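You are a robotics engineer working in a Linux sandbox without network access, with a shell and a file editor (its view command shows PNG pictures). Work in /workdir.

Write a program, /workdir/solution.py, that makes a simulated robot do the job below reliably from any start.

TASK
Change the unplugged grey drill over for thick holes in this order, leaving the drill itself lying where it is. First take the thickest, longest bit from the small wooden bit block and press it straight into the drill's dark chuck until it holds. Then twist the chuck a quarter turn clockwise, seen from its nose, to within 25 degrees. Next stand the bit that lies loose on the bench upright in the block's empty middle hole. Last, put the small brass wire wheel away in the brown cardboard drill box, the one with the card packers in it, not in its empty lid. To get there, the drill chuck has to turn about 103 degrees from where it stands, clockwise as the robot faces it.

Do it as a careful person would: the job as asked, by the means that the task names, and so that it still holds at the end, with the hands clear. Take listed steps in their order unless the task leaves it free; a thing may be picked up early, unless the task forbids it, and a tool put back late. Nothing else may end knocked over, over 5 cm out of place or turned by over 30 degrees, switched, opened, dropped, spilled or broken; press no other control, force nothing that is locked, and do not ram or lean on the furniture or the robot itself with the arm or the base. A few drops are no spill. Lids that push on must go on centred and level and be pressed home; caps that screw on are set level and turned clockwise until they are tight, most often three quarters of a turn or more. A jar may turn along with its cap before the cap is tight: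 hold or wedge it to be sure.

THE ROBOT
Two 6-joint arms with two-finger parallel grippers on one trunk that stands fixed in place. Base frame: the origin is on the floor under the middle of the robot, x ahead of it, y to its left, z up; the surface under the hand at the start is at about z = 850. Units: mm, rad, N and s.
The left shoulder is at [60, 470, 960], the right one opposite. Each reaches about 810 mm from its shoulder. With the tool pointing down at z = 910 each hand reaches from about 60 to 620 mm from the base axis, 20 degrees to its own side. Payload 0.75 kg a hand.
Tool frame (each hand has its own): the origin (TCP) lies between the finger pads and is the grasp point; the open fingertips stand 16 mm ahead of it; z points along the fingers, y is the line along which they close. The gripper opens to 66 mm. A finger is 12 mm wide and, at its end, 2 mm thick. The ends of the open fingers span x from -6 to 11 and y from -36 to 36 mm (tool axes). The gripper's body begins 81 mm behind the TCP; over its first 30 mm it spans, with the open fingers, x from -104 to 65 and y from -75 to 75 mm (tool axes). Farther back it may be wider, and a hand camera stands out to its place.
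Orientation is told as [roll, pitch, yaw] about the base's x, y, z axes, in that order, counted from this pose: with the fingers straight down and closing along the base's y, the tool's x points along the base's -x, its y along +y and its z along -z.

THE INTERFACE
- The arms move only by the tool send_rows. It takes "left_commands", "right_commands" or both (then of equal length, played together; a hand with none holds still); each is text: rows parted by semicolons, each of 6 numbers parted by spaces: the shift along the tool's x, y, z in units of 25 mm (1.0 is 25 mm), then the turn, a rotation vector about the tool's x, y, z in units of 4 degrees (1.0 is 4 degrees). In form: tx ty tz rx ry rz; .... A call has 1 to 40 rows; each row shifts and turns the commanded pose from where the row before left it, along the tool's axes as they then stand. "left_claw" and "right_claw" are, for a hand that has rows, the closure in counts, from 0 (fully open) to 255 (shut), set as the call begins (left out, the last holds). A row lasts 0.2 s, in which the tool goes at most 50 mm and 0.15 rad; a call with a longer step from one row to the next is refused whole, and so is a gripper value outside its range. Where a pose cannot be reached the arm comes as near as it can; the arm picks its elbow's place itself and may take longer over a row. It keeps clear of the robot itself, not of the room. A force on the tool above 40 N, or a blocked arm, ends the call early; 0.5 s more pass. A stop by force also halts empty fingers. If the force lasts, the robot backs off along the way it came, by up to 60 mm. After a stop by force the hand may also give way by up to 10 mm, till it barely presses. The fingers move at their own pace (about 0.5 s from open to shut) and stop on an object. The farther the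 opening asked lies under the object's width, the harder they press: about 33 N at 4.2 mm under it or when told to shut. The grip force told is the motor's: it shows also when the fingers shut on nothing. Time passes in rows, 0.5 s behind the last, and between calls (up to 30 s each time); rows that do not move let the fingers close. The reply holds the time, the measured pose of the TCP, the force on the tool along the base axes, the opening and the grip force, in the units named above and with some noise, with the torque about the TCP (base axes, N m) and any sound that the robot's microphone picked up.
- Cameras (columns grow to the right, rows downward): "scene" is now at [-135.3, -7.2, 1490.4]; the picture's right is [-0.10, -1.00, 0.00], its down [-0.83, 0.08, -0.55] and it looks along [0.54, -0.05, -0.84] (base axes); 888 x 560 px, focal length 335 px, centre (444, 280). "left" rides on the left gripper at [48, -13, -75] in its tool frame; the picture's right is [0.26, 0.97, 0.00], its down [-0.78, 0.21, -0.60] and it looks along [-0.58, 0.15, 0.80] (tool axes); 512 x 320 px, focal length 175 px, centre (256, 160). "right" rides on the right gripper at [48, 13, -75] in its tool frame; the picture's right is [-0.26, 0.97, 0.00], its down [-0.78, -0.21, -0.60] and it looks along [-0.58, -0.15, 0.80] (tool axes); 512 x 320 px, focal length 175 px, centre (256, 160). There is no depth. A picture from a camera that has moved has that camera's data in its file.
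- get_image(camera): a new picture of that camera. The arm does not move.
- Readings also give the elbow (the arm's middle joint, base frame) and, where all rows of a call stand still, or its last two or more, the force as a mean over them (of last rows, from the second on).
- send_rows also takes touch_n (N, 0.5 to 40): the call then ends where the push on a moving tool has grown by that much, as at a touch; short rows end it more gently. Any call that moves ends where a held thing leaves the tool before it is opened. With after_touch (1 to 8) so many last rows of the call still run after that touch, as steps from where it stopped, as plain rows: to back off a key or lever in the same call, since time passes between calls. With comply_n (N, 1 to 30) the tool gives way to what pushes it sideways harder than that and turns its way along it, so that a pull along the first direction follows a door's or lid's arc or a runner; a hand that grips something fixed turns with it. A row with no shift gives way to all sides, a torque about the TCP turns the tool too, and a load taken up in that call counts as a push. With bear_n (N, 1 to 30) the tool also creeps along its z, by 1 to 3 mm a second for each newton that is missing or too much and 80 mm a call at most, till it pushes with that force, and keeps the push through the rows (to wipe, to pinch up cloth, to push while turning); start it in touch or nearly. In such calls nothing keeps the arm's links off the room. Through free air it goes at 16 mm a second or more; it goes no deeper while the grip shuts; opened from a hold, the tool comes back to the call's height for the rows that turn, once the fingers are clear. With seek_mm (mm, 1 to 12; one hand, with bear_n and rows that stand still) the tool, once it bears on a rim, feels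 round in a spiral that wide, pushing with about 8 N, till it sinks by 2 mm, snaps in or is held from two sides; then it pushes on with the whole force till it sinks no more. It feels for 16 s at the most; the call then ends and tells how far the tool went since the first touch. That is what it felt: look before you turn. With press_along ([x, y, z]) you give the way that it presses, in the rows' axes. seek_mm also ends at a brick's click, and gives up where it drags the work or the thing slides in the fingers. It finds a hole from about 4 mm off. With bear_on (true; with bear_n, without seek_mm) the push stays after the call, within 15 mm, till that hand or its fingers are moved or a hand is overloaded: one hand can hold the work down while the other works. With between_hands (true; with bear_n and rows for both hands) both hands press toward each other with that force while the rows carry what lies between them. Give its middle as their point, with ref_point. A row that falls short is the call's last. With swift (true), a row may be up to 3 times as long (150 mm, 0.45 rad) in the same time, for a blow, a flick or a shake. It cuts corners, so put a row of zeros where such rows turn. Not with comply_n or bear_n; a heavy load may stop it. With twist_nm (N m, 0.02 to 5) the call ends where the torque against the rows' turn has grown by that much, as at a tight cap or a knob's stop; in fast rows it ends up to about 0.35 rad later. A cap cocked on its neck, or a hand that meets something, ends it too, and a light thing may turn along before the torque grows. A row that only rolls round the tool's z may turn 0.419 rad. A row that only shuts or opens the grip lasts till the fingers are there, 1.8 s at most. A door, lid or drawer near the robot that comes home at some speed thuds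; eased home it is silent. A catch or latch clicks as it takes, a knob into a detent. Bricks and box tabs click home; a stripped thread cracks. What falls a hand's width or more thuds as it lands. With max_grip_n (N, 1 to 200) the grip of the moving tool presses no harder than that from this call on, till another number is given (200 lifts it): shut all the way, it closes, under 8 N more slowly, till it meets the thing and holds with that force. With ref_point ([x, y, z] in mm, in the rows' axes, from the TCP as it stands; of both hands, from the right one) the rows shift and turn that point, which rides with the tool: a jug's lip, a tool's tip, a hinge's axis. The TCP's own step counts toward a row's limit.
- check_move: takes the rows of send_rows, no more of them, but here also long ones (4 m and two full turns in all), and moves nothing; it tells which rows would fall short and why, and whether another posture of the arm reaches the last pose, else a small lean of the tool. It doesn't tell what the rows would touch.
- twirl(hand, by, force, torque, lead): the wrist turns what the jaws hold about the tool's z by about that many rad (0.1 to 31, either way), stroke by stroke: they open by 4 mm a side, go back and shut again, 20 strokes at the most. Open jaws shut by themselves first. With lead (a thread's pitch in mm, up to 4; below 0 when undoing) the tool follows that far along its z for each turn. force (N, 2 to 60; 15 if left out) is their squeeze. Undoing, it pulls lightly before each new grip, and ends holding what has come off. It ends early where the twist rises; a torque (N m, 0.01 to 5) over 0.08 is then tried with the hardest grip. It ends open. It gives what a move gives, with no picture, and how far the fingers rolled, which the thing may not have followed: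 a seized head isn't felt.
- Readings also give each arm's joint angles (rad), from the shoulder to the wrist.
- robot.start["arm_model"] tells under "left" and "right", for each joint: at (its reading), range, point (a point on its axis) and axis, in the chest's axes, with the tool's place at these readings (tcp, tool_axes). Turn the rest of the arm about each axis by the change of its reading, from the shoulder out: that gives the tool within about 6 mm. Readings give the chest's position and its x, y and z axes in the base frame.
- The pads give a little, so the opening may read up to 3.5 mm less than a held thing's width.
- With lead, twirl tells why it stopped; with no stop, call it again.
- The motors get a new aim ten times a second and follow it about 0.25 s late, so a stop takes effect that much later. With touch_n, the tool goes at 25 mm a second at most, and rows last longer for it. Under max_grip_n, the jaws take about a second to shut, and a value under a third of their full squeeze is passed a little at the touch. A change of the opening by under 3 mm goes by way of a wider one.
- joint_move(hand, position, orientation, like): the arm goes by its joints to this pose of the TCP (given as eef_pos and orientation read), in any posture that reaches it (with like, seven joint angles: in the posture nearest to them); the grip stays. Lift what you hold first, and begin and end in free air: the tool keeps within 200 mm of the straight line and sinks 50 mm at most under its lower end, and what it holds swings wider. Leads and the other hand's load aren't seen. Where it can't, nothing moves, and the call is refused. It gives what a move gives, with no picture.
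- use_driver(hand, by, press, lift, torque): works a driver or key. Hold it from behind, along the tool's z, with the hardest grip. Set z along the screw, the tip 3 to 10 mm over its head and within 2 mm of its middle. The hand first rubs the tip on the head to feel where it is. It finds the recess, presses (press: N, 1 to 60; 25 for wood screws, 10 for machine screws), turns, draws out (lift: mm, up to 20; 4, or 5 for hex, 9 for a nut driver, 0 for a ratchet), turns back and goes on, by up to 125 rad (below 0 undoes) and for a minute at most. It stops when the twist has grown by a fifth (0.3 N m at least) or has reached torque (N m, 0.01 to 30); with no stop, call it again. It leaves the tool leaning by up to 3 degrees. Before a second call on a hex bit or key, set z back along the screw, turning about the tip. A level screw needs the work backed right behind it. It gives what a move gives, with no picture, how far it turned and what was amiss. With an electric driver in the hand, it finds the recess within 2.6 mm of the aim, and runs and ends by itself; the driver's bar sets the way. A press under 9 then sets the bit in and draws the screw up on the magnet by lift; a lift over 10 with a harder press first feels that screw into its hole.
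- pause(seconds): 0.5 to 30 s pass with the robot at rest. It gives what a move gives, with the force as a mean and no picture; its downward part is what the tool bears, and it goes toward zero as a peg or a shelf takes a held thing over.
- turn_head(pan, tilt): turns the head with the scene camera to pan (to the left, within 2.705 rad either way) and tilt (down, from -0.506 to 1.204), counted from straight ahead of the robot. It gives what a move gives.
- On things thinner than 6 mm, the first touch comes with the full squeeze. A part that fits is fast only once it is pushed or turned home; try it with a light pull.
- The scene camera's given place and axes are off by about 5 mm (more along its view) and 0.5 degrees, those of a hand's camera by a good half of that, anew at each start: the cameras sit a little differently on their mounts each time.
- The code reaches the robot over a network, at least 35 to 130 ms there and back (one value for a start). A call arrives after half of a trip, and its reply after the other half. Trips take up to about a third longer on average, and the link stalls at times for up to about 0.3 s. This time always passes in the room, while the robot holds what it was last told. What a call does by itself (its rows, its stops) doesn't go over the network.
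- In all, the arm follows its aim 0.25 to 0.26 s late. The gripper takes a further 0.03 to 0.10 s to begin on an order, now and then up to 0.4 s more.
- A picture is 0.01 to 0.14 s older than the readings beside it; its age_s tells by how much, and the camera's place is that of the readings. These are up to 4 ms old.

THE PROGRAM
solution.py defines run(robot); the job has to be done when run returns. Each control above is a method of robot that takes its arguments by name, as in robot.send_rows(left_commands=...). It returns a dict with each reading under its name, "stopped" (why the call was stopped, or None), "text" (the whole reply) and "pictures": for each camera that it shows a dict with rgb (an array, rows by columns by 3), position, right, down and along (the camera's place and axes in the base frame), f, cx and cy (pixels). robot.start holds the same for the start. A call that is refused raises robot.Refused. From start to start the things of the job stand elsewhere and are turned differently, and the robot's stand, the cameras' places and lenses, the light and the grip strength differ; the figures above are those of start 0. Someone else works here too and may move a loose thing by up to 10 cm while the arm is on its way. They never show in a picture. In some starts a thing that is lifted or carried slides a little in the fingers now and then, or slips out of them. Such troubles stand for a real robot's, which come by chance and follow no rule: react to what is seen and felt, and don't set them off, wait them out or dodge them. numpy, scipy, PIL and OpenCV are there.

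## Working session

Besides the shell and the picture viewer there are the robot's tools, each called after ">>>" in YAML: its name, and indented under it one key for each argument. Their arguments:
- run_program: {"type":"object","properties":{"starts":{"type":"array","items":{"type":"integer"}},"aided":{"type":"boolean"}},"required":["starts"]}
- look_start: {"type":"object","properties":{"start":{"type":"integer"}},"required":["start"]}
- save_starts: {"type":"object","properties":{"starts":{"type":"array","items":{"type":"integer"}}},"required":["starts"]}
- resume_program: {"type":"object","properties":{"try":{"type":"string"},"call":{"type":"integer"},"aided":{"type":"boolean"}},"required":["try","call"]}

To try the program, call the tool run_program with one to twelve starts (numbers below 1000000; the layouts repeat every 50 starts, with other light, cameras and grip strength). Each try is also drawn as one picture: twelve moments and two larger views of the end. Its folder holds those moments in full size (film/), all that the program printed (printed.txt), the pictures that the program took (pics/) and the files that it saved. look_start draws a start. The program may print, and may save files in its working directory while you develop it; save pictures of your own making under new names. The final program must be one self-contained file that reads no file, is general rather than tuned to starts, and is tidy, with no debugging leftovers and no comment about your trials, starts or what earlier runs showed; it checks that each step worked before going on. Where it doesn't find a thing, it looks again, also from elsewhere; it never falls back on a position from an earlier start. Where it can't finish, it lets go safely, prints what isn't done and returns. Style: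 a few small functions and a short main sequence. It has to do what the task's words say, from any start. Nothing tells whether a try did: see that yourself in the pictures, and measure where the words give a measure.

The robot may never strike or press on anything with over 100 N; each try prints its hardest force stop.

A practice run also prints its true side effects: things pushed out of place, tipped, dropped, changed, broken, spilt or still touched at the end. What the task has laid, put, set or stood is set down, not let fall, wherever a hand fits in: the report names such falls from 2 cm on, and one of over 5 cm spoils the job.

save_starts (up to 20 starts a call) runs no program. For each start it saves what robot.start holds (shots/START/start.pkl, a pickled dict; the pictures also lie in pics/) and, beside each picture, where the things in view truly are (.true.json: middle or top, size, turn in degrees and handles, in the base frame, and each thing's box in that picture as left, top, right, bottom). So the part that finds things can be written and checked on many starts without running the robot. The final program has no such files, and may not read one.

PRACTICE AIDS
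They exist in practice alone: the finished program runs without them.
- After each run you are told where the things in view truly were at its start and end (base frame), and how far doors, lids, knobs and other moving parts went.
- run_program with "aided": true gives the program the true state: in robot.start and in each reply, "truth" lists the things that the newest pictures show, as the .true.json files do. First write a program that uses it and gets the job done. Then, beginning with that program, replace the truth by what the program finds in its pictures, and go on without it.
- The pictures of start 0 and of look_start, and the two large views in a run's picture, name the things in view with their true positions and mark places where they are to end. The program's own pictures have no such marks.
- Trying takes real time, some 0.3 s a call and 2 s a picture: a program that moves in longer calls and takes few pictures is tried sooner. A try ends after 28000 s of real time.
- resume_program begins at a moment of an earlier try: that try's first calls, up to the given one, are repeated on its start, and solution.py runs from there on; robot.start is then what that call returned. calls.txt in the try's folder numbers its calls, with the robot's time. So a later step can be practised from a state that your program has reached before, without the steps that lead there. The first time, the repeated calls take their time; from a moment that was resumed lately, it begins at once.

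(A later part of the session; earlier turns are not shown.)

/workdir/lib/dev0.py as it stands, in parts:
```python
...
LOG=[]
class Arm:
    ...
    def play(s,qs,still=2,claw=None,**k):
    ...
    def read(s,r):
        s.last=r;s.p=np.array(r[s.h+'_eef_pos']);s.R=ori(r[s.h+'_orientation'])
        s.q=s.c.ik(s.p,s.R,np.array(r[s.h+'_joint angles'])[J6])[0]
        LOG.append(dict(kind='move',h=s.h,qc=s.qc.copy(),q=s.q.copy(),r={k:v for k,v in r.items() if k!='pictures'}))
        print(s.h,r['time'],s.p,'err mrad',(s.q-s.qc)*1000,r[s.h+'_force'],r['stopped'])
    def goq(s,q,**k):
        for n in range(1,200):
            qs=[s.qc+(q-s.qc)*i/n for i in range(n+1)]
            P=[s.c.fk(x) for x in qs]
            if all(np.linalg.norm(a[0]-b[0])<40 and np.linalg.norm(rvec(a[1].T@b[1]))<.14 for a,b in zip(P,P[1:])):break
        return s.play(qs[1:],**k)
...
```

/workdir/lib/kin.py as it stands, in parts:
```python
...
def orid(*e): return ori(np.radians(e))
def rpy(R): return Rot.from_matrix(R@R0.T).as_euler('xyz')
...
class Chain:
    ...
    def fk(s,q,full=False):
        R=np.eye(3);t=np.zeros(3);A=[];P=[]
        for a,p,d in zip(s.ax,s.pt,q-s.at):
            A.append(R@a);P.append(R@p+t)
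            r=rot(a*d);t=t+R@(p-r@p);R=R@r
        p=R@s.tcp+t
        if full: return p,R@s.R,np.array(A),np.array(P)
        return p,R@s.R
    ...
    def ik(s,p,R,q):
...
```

View /workdir/view/a.png

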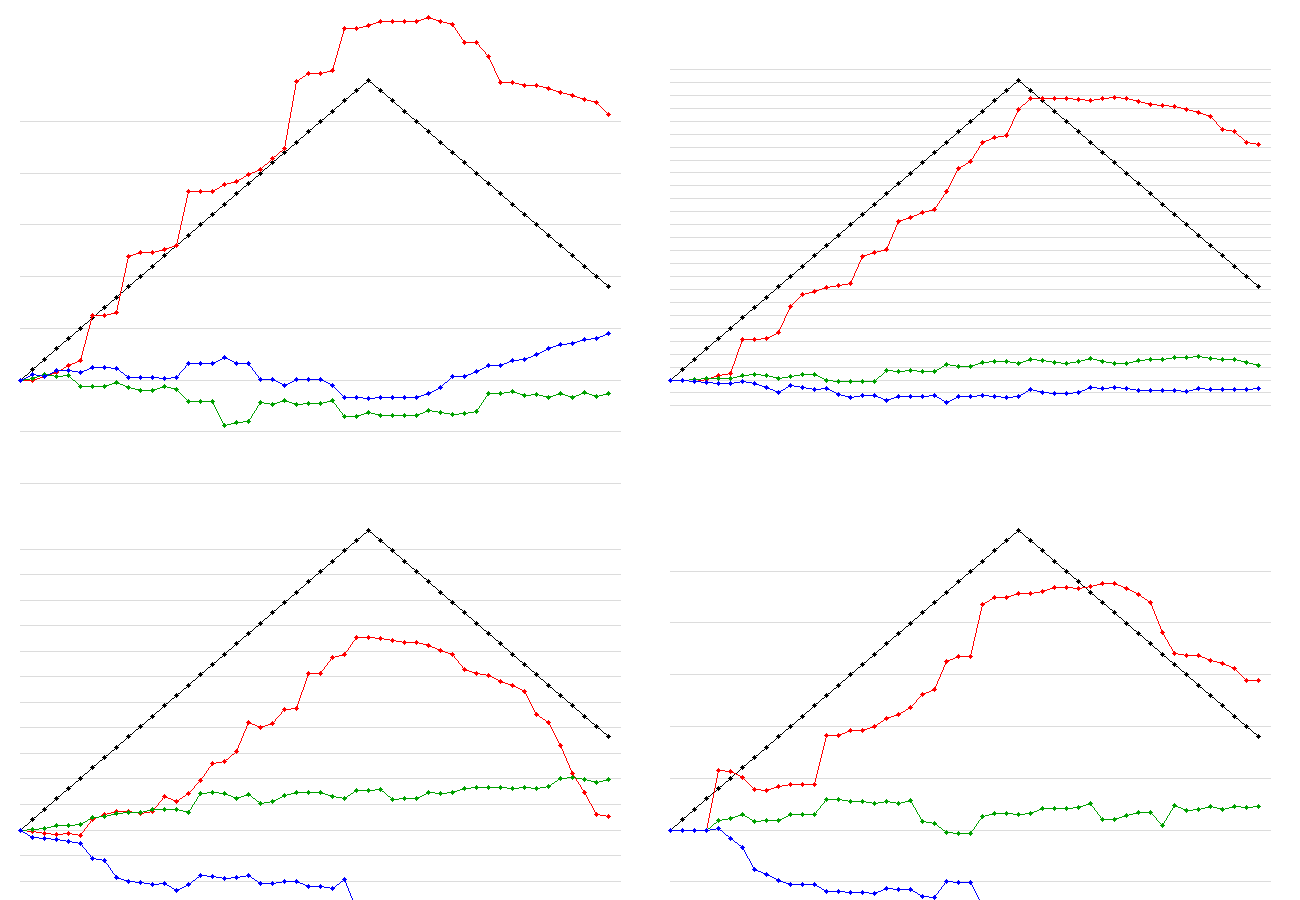

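```bash
cd /workdir; cat > solution.py <<'E'
import sys;sys.path.insert(0,'/workdir/lib')
from dev0 import *
def run(robot):
    sys.stdout=open('out.txt','w')
    LOG.append(dict(kind='start',r=robot.start))
    L,Rr=Arm(robot,'left'),Arm(robot,'right')
    L.goq(L.c.ik(np.array([250,450,1100.]),orid(0,0,0),L.q)[0])
    q0=Rr.c.ik(np.array([300,-150,1020.]),orid(0,-20,0),Rr.qc)[0]
    Rr.goq(q0)
    Rr.read(robot.pause(seconds=20))
    print('tiny')
    for i in range(12): Rr.read(robot.send_rows(right_commands='%g 0 0 0 0 0'%(1e-4*(-1)**i)))
    print('there and back')
    for i in range(12): Rr.read(robot.send_rows(right_commands='0.02 0 0 0 0 0;-0.02 0 0 0 0 0'))
    print('jm')
    p,R=Rr.c.fk(q0)
    for i in range(10): Rr.read(robot.joint_move(hand='right',position=list(p+i*.01),orientation=list(rpy(R))))
    print('big there and back')
    for i in range(8): Rr.play([q0+.05,q0+.05,q0],still=1)
    print('big there and back jm')
    for i in range(8):
        Rr.play([q0+.05],still=0);Rr.qc=q0.copy();Rr.read(robot.joint_move(hand='right',position=list(p),orientation=list(rpy(R))))
    pickle.dump(LOG,open('log.pkl','wb'));sys.stdout.flush()
E
```

```text
(no output)
```

>>> run_program:
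  starts: [1]
  aided: true

```text
start 1: the program crashed; ended at 55 s after 38 calls; force stops 0; side effects: none; picture: runs/008_start1/film.png
truly, at the start (base frame, mm): drill chuck nose middle [367.0, -70.0, 883.0], turned 90.0 degrees; drill chuck middle [387.0, -71.0, 883.0], turned to 1.0 degrees (shut 0.0, open 360.0); medium drill bit middle [316.0, -280.0, 853.0], turned -90.0 degrees; bit block slot top [343.0, -209.0, 857.0], turned -23.0 degrees; wire wheel middle [403.0, 71.0, 874.0], turned -71.0 degrees; cardboard drill box top [619.0, 210.0, 853.0], turned -85.0 degrees; thin drill bit middle [304.0, -193.0, 899.0], turned -23.0 degrees; thick drill bit middle [382.0, -225.0, 911.0], turned -23.0 degrees; drill bit block middle [343.0, -209.0, 865.0], turned -23.0 degrees; electric drill middle [494.0, -37.0, 877.0], turned 0.0 degrees; drill trigger middle [525.0, -24.0, 874.0], slid to -0.0 (shut 0.0, open 7.0); grey drill cord middle [541.0, -265.0, 896.0]; drill plug middle [584.0, -200.0, 871.0], turned -90.0 degrees; cardboard drill box middle [619.0, 210.0, 887.0], turned -85.0 degrees
truly, at the end (base frame, mm): drill chuck nose middle [367.0, -70.0, 883.0], turned 90.0 degrees; drill chuck middle [387.0, -71.0, 883.0], turned to 1.0 degrees (shut 0.0, open 360.0); medium drill bit middle [316.0, -280.0, 853.0], turned -90.0 degrees; bit block slot top [343.0, -209.0, 857.0], turned -23.0 degrees; wire wheel middle [403.0, 71.0, 874.0], turned -71.0 degrees; cardboard drill box top [619.0, 210.0, 853.0], turned -85.0 degrees; thin drill bit middle [304.0, -193.0, 899.0], turned -23.0 degrees; thick drill bit middle [382.0, -225.0, 911.0], turned -23.0 degrees; drill bit block middle [343.0, -209.0, 865.0], turned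 -23.0 degrees; electric drill middle [494.0, -37.0, 877.0], turned 0.0 degrees; drill trigger middle [525.0, -24.0, 874.0], slid to -0.0 (shut 0.0, open 7.0); grey drill cord middle [541.0, -265.0, 896.0]; drill plug middle [584.0, -200.0, 871.0], turned -90.0 degrees; timber batten middle [300.0, 720.0, 870.0], turned -88.0 degrees; cardboard box lid middle [598.0, 465.0, 926.0], turned -85.0 degrees; marked pine block middle [490.0, 700.0, 867.0], turned -86.0 degrees
truly, parts that move: drill chuck turns from 0 (shut) to 360 (open) degrees: 1 at the start, 1 to 1 on the way, 1 at the end; drill trigger slides from 0 (shut) to 7 (open) mm: -0 at the start, -0 to -0 on the way, -0 at the end
Traceback (most recent call last):
  File "solution.py", line 19, in run
    for i in range(8): Rr.play([q0+.05,q0+.05,q0],still=1)
                       ~~~~~~~^^^^^^^^^^^^^^^^^^^^^^^^^^^^
  File "/workdir/lib/dev0.py", line 18, in play
    r=s.r.send_rows(**a,**k)
Refused: row 1 steps farther than a row can; nothing moved
```

```bash
cd /workdir; cat runs/008_start1/out.txt | sed -e 's/right //; s/err mrad \[[^]]*\]//; s/None//; s/  */ /g' | tail -n +3
```

```text
26.3 [ 300. -150.9 1020.7] [-1.2, -2.1, 1.9] 
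tiny
27.0 [ 300. -150.9 1020.7] [-0.9, -1.5, 0.9] 
27.8 [ 300. -150.9 1020.6] [-1.3, -2.2, 0.3] 
28.5 [ 300. -150.9 1020.6] [-2.4, -2.8, 1.8] 
29.3 [ 300. -150.9 1020.5] [-0.9, -3.4, 0.6] 
30.0 [ 300. -150.9 1020.5] [-1.5, -2.1, 0.4] 
30.8 [ 300. -150.9 1020.4] [-1.2, -1.1, 1.5] 
31.5 [ 300. -150.9 1020.4] [-1.5, -2.2, 1.4] 
32.3 [ 300. -150.9 1020.3] [-0.8, -3.1, 0.8] 
33.0 [ 300. -150.8 1020.3] [-1.0, -1.1, 1.1] 
33.8 [ 300. -150.8 1020.2] [-0.6, -2.2, 0.6] 
34.5 [ 300. -150.8 1020.2] [-0.9, -1.9, 0.0] 
35.4 [ 300. -150.8 1020.2] [-0.7, -1.9, 0.7] 
there and back
36.3 [ 300.1 -150.8 1020.2] [-2.0, -1.8, -0.5] 
37.2 [ 300.1 -150.7 1020.2] [-4.0, -7.1, -4.6] 
38.2 [ 300.2 -150.7 1020.3] [-1.5, -4.3, -2.8] 
39.1 [ 300.2 -150.6 1020.4] [-1.7, -4.8, -2.2] 
40.1 [ 300.2 -150.6 1020.4] [-2.0, -4.3, -0.9] 
41.0 [ 300.2 -150.6 1020.4] [-0.9, -2.6, -1.1] 
42.0 [ 300.1 -150.5 1020.5] [-4.9, -8.4, -4.0] 
42.9 [ 300.1 -150.5 1020.6] [-2.8, -5.1, -1.8] 
43.9 [ 300.2 -150.4 1020.6] [-1.6, -3.3, -1.3] 
44.8 [ 300.2 -150.5 1020.6] [-0.6, -2.4, -2.0] 
45.8 [ 300.1 -150.4 1020.7] [-1.4, -5.1, -1.7] 
47.0 [ 300.1 -150.4 1020.7] [-0.4, -3.1, -0.8] 
jm
47.7 [ 300. -150.6 1019.9] [-0.5, 0.5, 5.0] 
48.5 [ 299.9 -150.5 1018.8] [-0.2, -0.3, 5.3] 
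49.2 [ 299.9 -150.5 1018.7] [-0.4, -1.5, 4.3] 
50.0 [ 299.9 -150.5 1018.5] [-1.1, -2.7, 4.4] 
50.7 [ 299.8 -150.6 1018.3] [-1.2, -2.1, 3.2] 
51.5 [ 299.7 -150.6 1018.1] [-1.3, -2.5, 3.4] 
52.2 [ 299.6 -150.6 1017.9] [-0.8, -1.8, 3.3] 
53.2 [ 299.6 -150.6 1017.7] [-1.0, -1.6, 3.4] 
54.0 [ 299.6 -150.6 1017.6] [-1.6, -2.1, 2.7] 
54.8 [ 299.7 -150.7 1017.7] [-2.1, -3.0, 2.4] 
big there and back
```

```bash
cd /workdir; python3 - <<'E'
import sys,pickle;sys.path.insert(0,'lib')
from kin import *
np.set_printoptions(precision=2,suppress=True,linewidth=220)
for run in ('005_start1','005_start2'):
  L=pickle.load(open(f'/workdir/runs/{run}/log.pkl','rb'));c=Chain(L[0]['r'],'right')
  M=[l for l in L if l['kind']=='move' and l['h']=='right'][:37]
  D=np.array([b['qc']-a['qc'] for a,b in zip(M,M[1:])]);E=np.array([b['qc']-b['q'] for b in M[1:]])*1e3
  r=np.array([np.linalg.norm((c.fk(b['q'],True)[3][4]-c.pt[1])[:2]) for b in M[1:]])/400
  for j in range(6):
    o=[]
    for s in (1,-1):
      ok=(D[:,j]*s>.06)&(np.abs(E).max(1)<50)
      a=np.polyfit(r[ok]-1,E[ok,j],1);o+=[a[::-1],np.std(E[ok,j]-np.polyval(a,r[ok]-1)).round(1)]
    print(j,*o)
for s in (0,7,33):
  st=pickle.load(open(f'shots/{s}/start.pkl','rb'))
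  for h in('left','right'):
    c=Chain(st,h);n=np.linalg.norm;print(c.pt[1],n(c.pt[2]-c.pt[1]),n(c.pt[4]-c.pt[2]),c.R.T@(c.tcp-c.pt[4]),c.tcp-st[h+'_eef_pos'])
E
```

```text
0 [ 4.92 -6.78] 3.1 [-0.42 -7.09] 3.1
1 [  8.75 -23.46] 5.1 [-26.49 -34.94] 2.6
2 [6.68 2.74] 3.7 [-4.84 25.56] 9.9
3 [-0.03  5.77] 3.9 [-5.13 16.55] 3.9
4 [ 2.1  -7.19] 4.4 [ -6.78 -13.97] 3.4
5 [  5.92 -17.46] 4.3 [ 1.11 -6.9 ] 4.7
0 [ 2.7  -7.59] 3.3 [ 1.11 -2.54] 3.5
1 [ 10.11 -33.3 ] 7.6 [-25.96 -25.24] 5.0
2 [ 6.01 -6.57] 6.3 [-5.07 48.83] 10.4
3 [ 0.61 10.71] 4.3 [-6.02 12.17] 6.4
4 [ 2.88 -1.54] 3.5 [ -7.69 -22.42] 5.1
5 [  3.35 -26.56] 7.4 [-0.16  1.72] 3.6
[ 60. 470. 960.] 305.85852938899717 299.9864830288191 [  0.05  -0.06 199.71] [ 0.  -0.1 -0.1]
[  60. -470.  960.] 305.8552271909047 299.97794918960295 [  0.08   0.01 199.71] [ 0.  -0.1  0.2]
[ 60. 470. 960.] 305.8579572285148 300.0154162705643 [  0.09   0.04 199.71] [-0.1  0.   0.2]
[  60. -470.  960.] 305.87471291363715 299.980432695201 [  0.1    0.02 199.71] [-0.1  0.   0. ]
[ 60. 470. 960.] 305.8930041697586 299.9833328703446 [  0.1    0.01 199.71] [0.  0.1 0. ]
[  60. -470.  960.] 305.834432332267 300.0920025592152 [  0.08  -0.04 199.81] [0.2 0.  0.1]
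```

```bash
cd /workdir; mkdir -p src; cat > src/00_head.py <<'E'
"""Change the drill over: thick bit into the chuck, twist the chuck, loose bit
into the block, wire wheel into the box.

The arms' readings are off by degrees, so the program first calibrates both arms
and all cameras against the grain of the bench. Everything is then measured by
fitting outlines of the known parts to the calibrated pictures.
"""
import cv2
import numpy as np
from scipy import ndimage
from scipy.optimize import least_squares
from scipy.spatial.transform import Rotation

X, Y, Z = np.eye(3)
DEG = np.pi / 180
BENCH = 850.0
AREA_CORNER, AREA_SIZE = np.array([120.0, -640.0]), (720, 1280)


class Trouble(Exception):
    """A step did not go as planned."""


# ---------------------------------------------------------------- geometry

def norm(v):
    return np.linalg.norm(v, axis=-1)


def unit(v):
    return np.asarray(v) / norm(v)[..., None]


def turn(axis, angle=1.0):
    return Rotation.from_rotvec(np.multiply.outer(angle, axis)).as_matrix()


def rotvec(matrix):
    return Rotation.from_matrix(matrix[..., :3, :3]).as_rotvec()


def heading(azimuth, elevation=0.0):
    return turn(Z, azimuth) @ turn(Y, -elevation) @ X


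def pose(axes, origin):
    result = np.zeros(np.shape(axes)[:-2] + (4, 4))
    result[..., :3, :3], result[..., :3, 3], result[..., 3, 3] = axes, origin, 1
    return result


def apply(frame, points):
    return np.asarray(points) @ frame[:3, :3].T + frame[:3, 3]


def shifted(frame, shift):
    return pose(frame[:3, :3], frame[:3, 3] + shift)


def about(point, rotation):
    return pose(rotation, point - rotation @ point)


def axes_from(z, x):
    """Right-handed axes with this z and with x as near to the given one as can be."""
    y = unit(np.cross(z, x))
    return np.column_stack([np.cross(y, unit(z)), y, unit(z)])


def straight(start, end, step=20.0):
    """Poses along the straight way from start (left out) to end."""
    shift, spin = end[:3, 3] - start[:3, 3], rotvec(end @ np.linalg.inv(start))
    count = int(max(norm(shift), 200 * norm(spin)) / step) + 1
    share = np.arange(1, count + 1) / count
    return pose(turn(spin, share) @ start[:3, :3], start[:3, 3] + np.outer(share, shift))

E
cat > src/10_arm.py <<'E'

# -------------------------------------------------------------------- arms

class Arm:
    """One arm. Poses are true ones; joint angles are those that the motors read."""

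    FINGERS_DOWN = np.diag([-1.0, 1.0, -1.0])

    def __init__(self, robot, name):
        self.robot, self.name = robot, name
        model = robot.start["arm_model"][name]
        chest = np.round(robot.start["chest position"])
        joints = np.array(model["point"])[[1, 3, 5]] + chest
        tool = pose(proper(np.transpose(model["tool_axes"])), model["tcp"] + chest)
        self.shoulder = joints[0]
        self.links = norm(np.diff([*joints, tool[:3, 3]], axis=0))
        self.mount = np.linalg.inv(tool) @ camera_pose(robot.start["pictures"][name])
        self.errors = np.zeros(18)  # of the base (6), the joints' zeros (6), the camera (6)
        self.q = self.read_joints(tool)
        self.aim = self.q.copy()
        real = [0, 1, 3, 4, 5, 6]
        self.limits = np.array(model["range"])[real]
        self.limits[1:3] += (self.q - np.array(model["at"])[real])[1:3, None]
        self.limits[[2, 4], 0] = 0.3
        self.width = robot.start[name + "_width"]

    def read_chain(self, q):
        """Elbow, wrist and tool pose as the readings have them."""
        upper = turn(Z, q[..., 0]) @ turn(Y, q[..., 1])
        fore = upper @ turn(Y, q[..., 2])
        hand = fore @ turn(Z, q[..., 3]) @ turn(Y, q[..., 4]) @ turn(Z, q[..., 5])
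        elbow = self.shoulder + self.links[0] * upper[..., 2]
        wrist = elbow + self.links[1] * fore[..., 2]
        return elbow, wrist, pose(hand, wrist + self.links[2] * hand[..., 2])

    def read_joints(self, tool):
        upper, fore, hand = self.links
        w = tool[..., :3, 3] - hand * tool[..., :3, 2] - self.shoulder
        waist = np.arctan2(w[..., 1], w[..., 0])
        elbow = np.arccos(np.clip((norm(w) ** 2 - upper ** 2 - fore ** 2) / (2 * upper * fore), -1, 1))
        lean = (np.arctan2(norm(w[..., :2]), w[..., 2])
                - np.arctan2(fore * np.sin(elbow), upper + fore * np.cos(elbow)))
        m = turn(Y, -lean - elbow) @ turn(Z, -waist) @ tool[..., :3, :3]
        return np.stack([waist, lean, elbow, np.arctan2(m[..., 1, 2], m[..., 0, 2]),
                         np.arccos(np.clip(m[..., 2, 2], -1, 1)),
                         np.arctan2(m[..., 2, 1], -m[..., 2, 0])], axis=-1)

    def base(self):
        return shifted(about(self.shoulder, turn(self.errors[3:6])), self.errors[:3])

    def tool(self, q=None):
        return self.base() @ self.read_chain((self.q if q is None else q) + self.errors[6:12])[2]

    def joints(self, tool):
        return self.read_joints(np.linalg.inv(self.base()) @ tool) - self.errors[6:12]

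    def eye(self):
        """The camera's pose in the tool frame."""
        return self.mount @ pose(turn(self.errors[15:18]), self.errors[12:15])

    def slack(self, q):
        """How far the joints are from the ends of their useful range."""
        return np.minimum(q - self.limits[:, 0], self.limits[:, 1] - q).min(axis=-1)

    def lag(self, q, way):
        """How far the aim must lead joints that move this way (-1 to 1), for friction and weight."""
        reach = norm((self.read_chain(q)[1] - self.shoulder)[..., :2])
        lead = way * np.array([0.002, 0.017, 0.006, 0.003, 0.004, 0.003])
        lead[..., 1] -= 0.009 + (reach - 400) * 6e-5
        return lead

    def note(self, reply):
        axes = Rotation.from_euler("xyz", reply[self.name + "_orientation"]).as_matrix()
        self.q = self.read_joints(pose(axes @ self.FINGERS_DOWN, reply[self.name + "_eef_pos"]))
        self.width = reply[self.name + "_width"]
        return reply

    def send(self, aims, **options):
        """Plays joint aims, one to a row."""
        for first in range(0, len(aims), 40):
            part = aims[first:first + 40]
            tools = self.read_chain(np.array([self.aim, *part]))[2]
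            steps = np.linalg.inv(tools[:-1]) @ tools[1:]
            rows = np.hstack([steps[:, :3, 3] / 25, rotvec(steps) / (4 * DEG)])
            text = ";".join(" ".join(f"{v:.6f}" for v in row) for row in rows)
            reply = self.note(self.robot.send_rows(**{self.name + "_commands": text}, **options))
            self.aim = np.array(part[-1])
            if reply["stopped"]:
                self.aim = self.q.copy()
                break
        return reply

    def follow(self, path, **options):
        """Follows joint angles, leading each joint by its friction."""
        way = np.clip(np.diff([self.q, *path], axis=0) / 0.001, -1, 1)
        aims = path + self.lag(path, way)
        return self.send([*aims, aims[-1]], **options)

    def swing(self, q):
        """Goes to these joint angles, all joints together."""
        fine = self.tool(np.linspace(self.q, q, 101))
        steps = np.linalg.inv(fine[:-1]) @ fine[1:]
        count = int(100 * max(norm(steps[:, :3, 3]).max() / 28, norm(rotvec(steps)).max() / 0.1)) + 1
        return self.follow(np.linspace(self.q, q, count + 1)[1:])

    def move(self, goal, step=20.0, **options):
        return self.follow(self.joints(straight(self.tool(), goal, step)), **options)

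    def grip(self, opening, **options):
        counts = int(round(255 * (1 - opening / 66)))
        self.send([self.aim] * 3, **{self.name + "_claw": counts}, **options)
        return self.width

E
cat > src/20_view.py <<'E'

# ----------------------------------------------------------------- cameras

def proper(axes):
    return Rotation.from_matrix(axes).as_matrix()


def camera_pose(picture):
    axes = np.column_stack([picture["right"], picture["down"], picture["along"]])
    return pose(proper(axes), picture["position"])


class View:
    """A picture with the pose of its camera."""

    def __init__(self, picture, arm=None):
        self.rgb, self.arm, self.f = np.asarray(picture["rgb"]), arm, picture["f"]
        self.lens = np.array([[self.f, 0, picture["cx"] - 0.5], [0, self.f, picture["cy"] - 0.5], Z])
        self.pose = self.told = camera_pose(picture)
        self.q = arm.read_joints(self.told @ np.linalg.inv(arm.mount)) if arm else None
        self.matches = None

    @property
    def place(self):
        return self.pose[:3, 3]

    def project(self, points):
        seen = (np.asarray(points) - self.place) @ self.pose[:3, :3] @ self.lens.T
        return np.where(seen[..., 2:] > 5, seen[..., :2] / np.maximum(seen[..., 2:], 5), -1e3)

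    def hit(self, pixels, height=BENCH):
        """Where the rays through these pixels reach the given height."""
        rays = np.insert(np.asarray(pixels, float), 2, 1, axis=-1) @ (self.pose[:3, :3] @ np.linalg.inv(self.lens)).T
        return self.place + rays * (height - self.place[2]) / rays[..., 2:]

    def from_above(self, image, height=BENCH):
        """The image laid onto a level plane, one pixel to a millimetre: columns are x, rows y."""
        plane = np.column_stack([X, Y, np.append(AREA_CORNER, height) - self.place])
        warp = self.lens @ self.pose[:3, :3].T @ plane
        flat = cv2.warpPerspective(image, warp, AREA_SIZE, flags=cv2.INTER_LINEAR | cv2.WARP_INVERSE_MAP)
        rows, columns = np.ogrid[:AREA_SIZE[1], :AREA_SIZE[0]]
        flat[warp[2, 0] * columns + warp[2, 1] * rows + warp[2, 2] <= 0] = 0
        return flat

    def grain(self):
        """Features of the bench's surface: their places, pixels and descriptors."""
        red, blue = self.rgb[..., 0].astype(float), self.rgb[..., 2]
        brown = cv2.morphologyEx(np.uint8(red > 1.4 * blue + 6), cv2.MORPH_CLOSE, np.ones((3, 3)))
        mask = cv2.erode(self.from_above(brown), np.ones((9, 9)))
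        grey = self.from_above(cv2.cvtColor(self.rgb, cv2.COLOR_RGB2GRAY))
        keys, descriptors = cv2.SIFT_create(contrastThreshold=0.01).detectAndCompute(grey, mask)
        places = np.array([[*(key.pt + AREA_CORNER), BENCH] for key in keys]).reshape(-1, 3)
        return places, self.project(places), descriptors


class Rig:
    """Both arms and the scene camera, calibrated against each other."""

    SCENE_SPREAD = np.repeat([5, 0.01], 3)
    ARM_SPREAD = np.repeat([4, 0.01, 0.015, 0.06, 3, 0.005], 3)

    def __init__(self, robot):
        self.robot = robot
        self.left, self.right = Arm(robot, "left"), Arm(robot, "right")
        self.errors = np.zeros(42)
        self.views = []
        self.reference = self.reference_grain = None

    def scene(self):
        view = View(self.robot.get_image(camera="scene")["pictures"]["scene"])
        if self.reference is None:
            self.reference, self.reference_grain = view, view.grain()
        view.pose = self.reference.pose
        self.views.append(view)
        return view

    def look(self, arm, calibrate=True):
        view = View(self.robot.get_image(camera=arm.name)["pictures"][arm.name], arm)
        view.pose = arm.tool(view.q) @ arm.eye()
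        self.views.append(view)
        if calibrate and self.match(view):
            self.calibrate()
        return view

    def match(self, view):
        """Pairs the bench's grain in a hand's picture with that in the scene picture."""
        places, pixels, descriptors = view.grain()
        known_places, known_pixels, known = self.reference_grain
        if len(places) < 20:
            return False
        pairs = np.array([(a.queryIdx, a.trainIdx) for a, b in cv2.BFMatcher().knnMatch(descriptors, known, k=2)
                          if a.distance < 0.8 * b.distance
                          and norm(places[a.queryIdx] - known_places[a.trainIdx]) < 120])
        if len(pairs) < 20:
            return False
        agree = cv2.findHomography(places[pairs[:, 0], :2], known_places[pairs[:, 1], :2], cv2.RANSAC, 1.5)[1]
        pairs = pairs[agree.ravel() > 0]
        if len(pairs) < 20:
            return False
        pairs = pairs[::len(pairs) // 150 + 1]
        view.matches = pixels[pairs[:, 0]], known_pixels[pairs[:, 1]]
        return True

    def assume(self, errors):
        """Places all views by these errors, which count in units of their usual spread."""
        scene = errors[:6] * self.SCENE_SPREAD
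        for view in self.views:
            if view.arm is None:
                view.pose = self.reference.told @ pose(turn(scene[3:]), scene[:3])
        for arm, own in (self.left, errors[6:24]), (self.right, errors[24:]):
            arm.errors = own * self.ARM_SPREAD
            views = [view for view in self.views if view.arm is arm]
            if views:
                for view, camera in zip(views, arm.tool(np.array([view.q for view in views])) @ arm.eye()):
                    view.pose = camera

    def calibrate(self):
        def misfit(errors):
            self.assume(errors)
            gaps = [errors]
            for view in self.views:
                if view.matches:
                    seen = view.hit(view.matches[0])
                    blur = np.hypot(0.4, 0.2 * norm(seen - view.place) ** 2 / (view.place[2] - BENCH) / view.f)
                    gap = (seen - self.reference.hit(view.matches[1]))[:, :2] / blur[:, None]
                    gaps.append((gap / (1 + gap ** 2) ** 0.25).ravel())
            return np.concatenate(gaps)

        self.errors = least_squares(misfit, self.errors, method="lm", ftol=1e-4, max_nfev=1500).x
        self.assume(self.errors)

E
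cat > lib/rec.py <<'E'
"""Dev only: records every call and the views."""
import pickle,time,sys,traceback,numpy as np
np.set_printoptions(precision=2,suppress=True,linewidth=200)
class Rec:
    def __init__(s,robot):
        s._r=robot;s.start=robot.start;s.Refused=robot.Refused;s.log=[];s.truth={};s.t=0;s._note(robot.start)
    def _note(s,r):
        for t in r.get('truth') or []: s.truth[t['name']+('_top' if 'top' in t else '')]=t
        s.t=r.get('time',s.t)
    def __getattr__(s,n):
        def f(**k):
            r=getattr(s._r,n)(**k);s._note(r);s.last=r
            s.log.append((n,k,{a:b for a,b in r.items() if a!='pictures'}))
            if r.get('stopped'):print('   [call %d %s stopped: %s]'%(len(s.log),n,r['stopped']))
            for a in r:
                if 'sound' in a or 'heard' in a: print('   [call %d %s: %s]'%(len(s.log),a,r[a]))
            return r
        return f
def dump(rec,rig,extra=None):
    V=[dict(rgb=v.rgb,pose=v.pose,told=v.told,f=v.f,lens=v.lens,q=v.q,arm=v.arm.name if v.arm else None,tag=getattr(v,'tag',None),matches=v.matches) for v in rig.views] if rig else []
    pickle.dump(dict(start=rec.start,log=rec.log,views=V,errors=rig.errors if rig else None,truth=rec.truth,extra=extra),open('log.pkl','wb'))
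E
cat > tools/build.sh <<'E'
#!/bin/bash
# build.sh exp/x.py : core + experiment
cd /workdir; cat src/[0-8]*.py $1 > solution.py; cat src/[0-8]*.py > lib/core.py; python3 -m py_compile solution.py
E
chmod +x tools/build.sh; mkdir -p exp; cat > exp/e1.py <<'E'
import sys;sys.path.insert(0,'/workdir/lib')
from rec import *
def P(p,yaw=0,pitch=0,roll=0): return pose(turn(Z,yaw*DEG)@turn(Y,pitch*DEG)@turn(X,roll*DEG)@Arm.FINGERS_DOWN,np.array(p,float))
def run(robot):
    sys.stdout=open('out.txt','w',buffering=1)
    rec=Rec(robot);rig=Rig(rec);L,R=rig.left,rig.right
    def go(a,T,look=True,cal=True):
        q=a.joints(T)
        if a.slack(q)<0: print('unreachable',T[:3,3],q);return
        a.swing(q);t=time.time()
        if look: v=rig.look(a,cal);print(len(rig.views)-1,a.name,T[:3,3],a.tool()[:3,3]-T[:3,3],v.matches and len(v.matches[0]),round(time.time()-t,1))
    try:
        go(L,P([250,450,1100]),0);go(R,P([250,-450,1100]),0)
        rec.turn_head(pan=0,tilt=0.9);rig.scene()
        for a,s in ((L,1),(R,-1)):
            for p,yaw,pitch,roll in [([330,400,1060],0,20,0),([400,300,1060],-60,0,20),([300,200,1060],-120,-10,-10),([380,100,1060],-150,15,0),([280,50,1060],-40,-10,0),([300,250,1060],30,10,-20)]:
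                go(a,P([p[0],s*p[1],p[2]],s*yaw,pitch,s*roll))
            go(a,P([250,s*450,1100]),0)
        print(rig.errors)
        # right: close-ups (start 2)
        go(R,P([370,-400,1040],90,0))
        go(R,P([370,-400,925],90,-15))
        go(R,P([370,-440,925],90,-45))
        go(R,P([370,-440,1040],90,-15),0)
        go(R,P([316,-230,1040],90,0),0)
        go(R,P([316,-215,880],90,0))
        go(R,P([316,-215,1020],90,0),0)
        go(R,P([340,-19,1020],0,0),0)
        go(R,P([340,-19,892],0,-45))
        go(R,P([340,-19,915],0,-20))
        go(R,P([385,-10,935],90,0))
        go(R,P([450,-5,950],90,0))
        go(R,P([300,-100,1020],90,0),0)
        go(L,P([385,80,1020],-90,0),0)
        go(L,P([385,30,905],-90,-30))
        go(L,P([330,100,1020],-90,0),0)
        go(L,P([250,180,1000],-90,-30),0)
        go(L,P([250,180,900],-90,-30))
        go(L,P([250,200,1050],-30,0),0)
        go(L,P([520,260,1020],0,0))
        go(L,P([580,260,980],0,-10))
        go(L,P([300,260,1080],-50,0),0)
        go(L,P([300,150,1050],-90,-70),0)
        go(R,P([300,-50,1020],90,0),0);rig.look(L,False)
        go(R,P([300,-50,1020],0,0),0);rig.look(L,False)
        R.grip(0);rig.look(R,False)
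        go(R,P([300,-50,1020],90,0),0);rig.look(L,False)
        go(L,P([300,40,1000],-90,-70),0);rig.look(L,False);X1=[R.tool()]
        go(R,P([300,-50,1020],0,0),0);rig.look(L,False);X1.append(R.tool())
        for o in (6,10,20,30,40,50,66): print(o,R.grip(o))
        q0=R.q.copy()
        for i in range(8): R.send([q0+.025,q0+.025,q0,q0]);print(R.tool()[:3,3])
    except Exception: traceback.print_exc(file=sys.stdout);X1=None
    dump(rec,rig,X1)
E
tools/build.sh exp/e1.py
```

```text
(no output)
```

>>> run_program:
  starts: [2]
  aided: true

```text
start 2: the program ran to its end; ended at 169 s after 90 calls; force stops 0; side effects: none; picture: runs/009_start2/film.png
truly, at the start (base frame, mm): drill chuck nose middle [367.0, -19.0, 883.0], turned 89.0 degrees; drill chuck middle [387.0, -19.0, 883.0], turned to 1.2 degrees (shut 0.0, open 360.0); medium drill bit middle [316.0, -230.0, 853.0], turned -90.0 degrees; bit block slot top [370.0, -375.0, 857.0], turned 172.0 degrees; wire wheel middle [249.0, 142.0, 874.0], turned 158.0 degrees; cardboard drill box top [619.0, 260.0, 853.0], turned -85.0 degrees; thick drill bit middle [328.0, -369.0, 911.0], turned 172.0 degrees; thin drill bit middle [412.0, -381.0, 899.0], turned 172.0 degrees; drill bit block middle [370.0, -375.0, 865.0], turned 172.0 degrees; electric drill middle [494.0, 14.0, 877.0], turned -1.0 degrees; grey drill cord middle [541.0, -216.0, 896.0]; drill trigger middle [525.0, 26.0, 874.0], slid to -0.0 (shut 0.0, open 7.0); drill plug middle [584.0, -150.0, 871.0], turned -90.0 degrees; wood chip middle [543.0, -445.0, 852.0], turned -120.0 degrees
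truly, at the end (base frame, mm): drill chuck nose middle [367.0, -19.0, 883.0], turned 89.0 degrees; drill chuck middle [387.0, -19.0, 883.0], turned to 1.2 degrees (shut 0.0, open 360.0); medium drill bit middle [316.0, -230.0, 853.0], turned -90.0 degrees; bit block slot top [370.0, -375.0, 857.0], turned 172.0 degrees; wire wheel middle [249.0, 142.0, 874.0], turned 158.0 degrees; cardboard drill box top [619.0, 260.0, 853.0], turned -85.0 degrees; electric drill middle [494.0, 14.0, 877.0], turned -1.0 degrees; drill trigger middle [525.0, 26.0, 874.0], slid to -0.0 (shut 0.0, open 7.0); grey drill cord middle [541.0, -216.0, 896.0]; drill plug middle [584.0, -150.0, 871.0], turned -90.0 degrees; thick drill bit middle [328.0, -369.0, 911.0], turned 172.0 degrees; drill bit block middle [370.0, -375.0, 865.0], turned 172.0 degrees; thin drill bit middle [412.0, -381.0, 899.0], turned 172.0 degrees; cardboard drill box middle [619.0, 260.0, 887.0], turned -85.0 degrees
truly, parts that move: drill chuck turns from 0 (shut) to 360 (open) degrees: 1.2 at the start, 1.2 to 1.2 on the way, 1.2 at the end; drill trigger slides from 0 (shut) to 7 (open) mm: -0 at the start, -0 to -0 on the way, -0 at the end; inner bench outlet switch turns from 0 (shut) to 48 (open) degrees: 0 at the start, 0 to 0 on the way, 0 at the end; blue charger black clamp lever turns from 0 (shut) to 28 (open) degrees: -0 at the start, -0 to -0 on the way, -0 at the end; multimeter dial turns from 0 (shut) to 180 (open) degrees: 0 at the start, 0 to 0 on the way, 0 at the end
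```

```bash
cd /workdir; cat runs/009_start2/out.txt
```

```text
1 left [ 330.  400. 1060.] [-3.44  5.82  1.26] 145 1.6
2 left [ 400.  300. 1060.] [-0.83  1.09 -1.26] 109 2.5
3 left [ 300.  200. 1060.] [-1.79  3.07  1.35] 127 1.2
4 left [ 380.  100. 1060.] [-0.28  0.87  4.69] 130 1.9
5 left [ 280.   50. 1060.] [0.06 0.43 1.54] 123 1.7
6 left [ 300.  250. 1060.] [-0.95  1.32  2.21] 150 1.4
7 right [ 330. -400. 1060.] [ 0.58 -3.92 -2.88] 139 1.6
8 right [ 400. -300. 1060.] [-1.84  0.22  4.46] 126 1.9
9 right [ 300. -200. 1060.] [-0.44 -0.42 -1.06] 135 1.3
10 right [ 380. -100. 1060.] [ 0.41 -0.98  1.72] 140 1.7
11 right [ 280.  -50. 1060.] [ 1.4  -0.96  0.13] 142 1.7
12 right [ 300. -250. 1060.] [-0.22 -1.41 -0.21] 144 1.5
[ 0.33  0.46  0.49 -0.24 -0.17 -0.29  0.45 -0.31 -0.38  0.41 -0.11 -0.11 -0.17  0.04 -0.37  0.34  0.5   0.21 -0.27 -0.18 -0.11  0.16 -0.32 -0.19 -0.4   0.57 -0.49 -0.2  -0.76  0.69  1.03  0.59 -0.31
 -1.1   0.07  0.22  0.27  0.46  0.5  -0.24  0.06  0.04]
13 right [ 370. -400. 1040.] [-0.45  0.81 -2.39] 130 1.3
14 right [ 370. -400.  925.] [-0.52  3.39 -1.01] 132 1.7
15 right [ 370. -440.  925.] [-1.05  2.07 -2.49] 70 1.4
16 right [ 316. -215.  880.] [ 1.7  -0.61  0.89] 133 1.3
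17 right [340. -19. 892.] [1.31 0.11 0.25] 53 1.7
18 right [340. -19. 915.] [1.01 0.16 1.16] 123 1.3
19 right [385. -10. 935.] [ 0.29 -0.59  5.61] 121 1.8
unreachable [450.  -5. 950.] [ 0.84  1.26  0.    0.07  1.87 -0.72]
20 left [385.  30. 905.] [0.73 1.27 1.59] 55 1.3
21 left [250. 180. 900.] [-2.11 -2.08 -0.21] 22 1.3
22 left [ 520.  260. 1020.] [1.07 0.54 4.05] 94 1.3
23 left [580. 260. 980.] [-0.96 -0.68  3.26] 41 1.5
6 6.0
10 9.9
20 20.0
30 30.2
40 40.3
50 50.0
66 66.1
[ 297.72  -47.71 1015.02]
[ 297.84  -48.73 1014.05]
[ 296.59  -49.69 1009.42]
[ 297.87  -49.25 1011.48]
[ 299.08  -50.87 1011.58]
[ 298.47  -49.36 1011.37]
[ 300.66  -50.95 1012.71]
[ 300.21  -48.37 1017.89]
```

```bash
cd /workdir; cat > lib/off.py <<'E'
"""Dev only: load logs offline."""
import sys,pickle;sys.path.insert(0,'/workdir/lib')
from core import *
np.set_printoptions(precision=2,suppress=True,linewidth=200)
class Fake:
    def __init__(s,start): s.start=start
def load(run):
    import glob
    D=pickle.load(open(glob.glob(f'/workdir/runs/{run}/log.pkl')[0],'rb'))
    rig=Rig(Fake(D['start']))
    for d in D['views']:
        T=d['told'];v=View(dict(rgb=d['rgb'],f=d['f'],cx=d['lens'][0,2]+.5,cy=d['lens'][1,2]+.5,position=T[:3,3],right=T[:3,0],down=T[:3,1],along=T[:3,2]),getattr(rig,d['arm']) if d['arm'] else None)
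        v.tag=d['tag'];v.matches=d['matches'];rig.views.append(v)
        if d.get('width') is not None: v.width=d['width']
        if rig.reference is None and v.arm is None: rig.reference=v
    rig.errors=D['errors'];rig.assume(rig.errors)
    return rig,D
def crop(v,c,r,size=600,gamma=1,draw=()):
    u=v.project(c) if len(c)==3 else np.array(c,float)
    if len(c)==3: r=r*v.f/max(20,(np.array(c)-v.place)@v.pose[:3,2])
    s=size/(2*r);M=np.array([[s,0,size/2-s*u[0]],[0,s,size/2-s*u[1]]])
    im=cv2.warpAffine(v.rgb,M,(size,size),flags=cv2.INTER_CUBIC)
    im=np.ascontiguousarray((255*(im/255.)**gamma).astype(np.uint8)[...,::-1])
    for pts,col in draw:
        pts=np.asarray(pts)
        if not len(pts):continue
        for p in (v.project(pts.reshape(-1,3)) if pts.shape[-1]==3 else pts):
            cv2.circle(im,tuple(int(a*16) for a in np.clip(M@[*p,1],-1e5,1e5)),20,col,-1,cv2.LINE_AA,4)
    return im
def sheet(ims,cols,out='view/a.png',labels=None):
    ims=[np.ascontiguousarray(i) for i in ims]
    for i,l in zip(ims,labels or []):cv2.putText(i,str(l),(4,18),0,.55,(0,255,255),1)
    while len(ims)%cols:ims.append(ims[0]*0)
    cv2.imwrite('/workdir/'+out,np.vstack([np.hstack(ims[i:i+cols]) for i in range(0,len(ims),cols)]))
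E
python3 - <<'E'
import sys;sys.path.insert(0,'/workdir/lib')
from off import *
rig,D=load('009_start2');V=rig.views
sheet([crop(V[14],[370,-375,880],70),crop(V[15],[370,-375,900],80),crop(V[16],[316,-230,853],60),crop(V[17],[367,-19,883],35,gamma=.55),crop(V[18],[367,-19,883],40,gamma=.55),crop(V[19],[395,-19,883],50,gamma=.6),crop(V[20],[395,-19,883],50,gamma=.6),crop(V[21],[249,142,875],45),crop(V[23],[256,160],200)],3)
sheet([cv2.resize((255*(v.rgb/255.)**.6).astype(np.uint8)[...,::-1],None,fx=1.25,fy=1.25) for v in V[24:]],3,'view/b.png')
E
```

```text
(no output)
```

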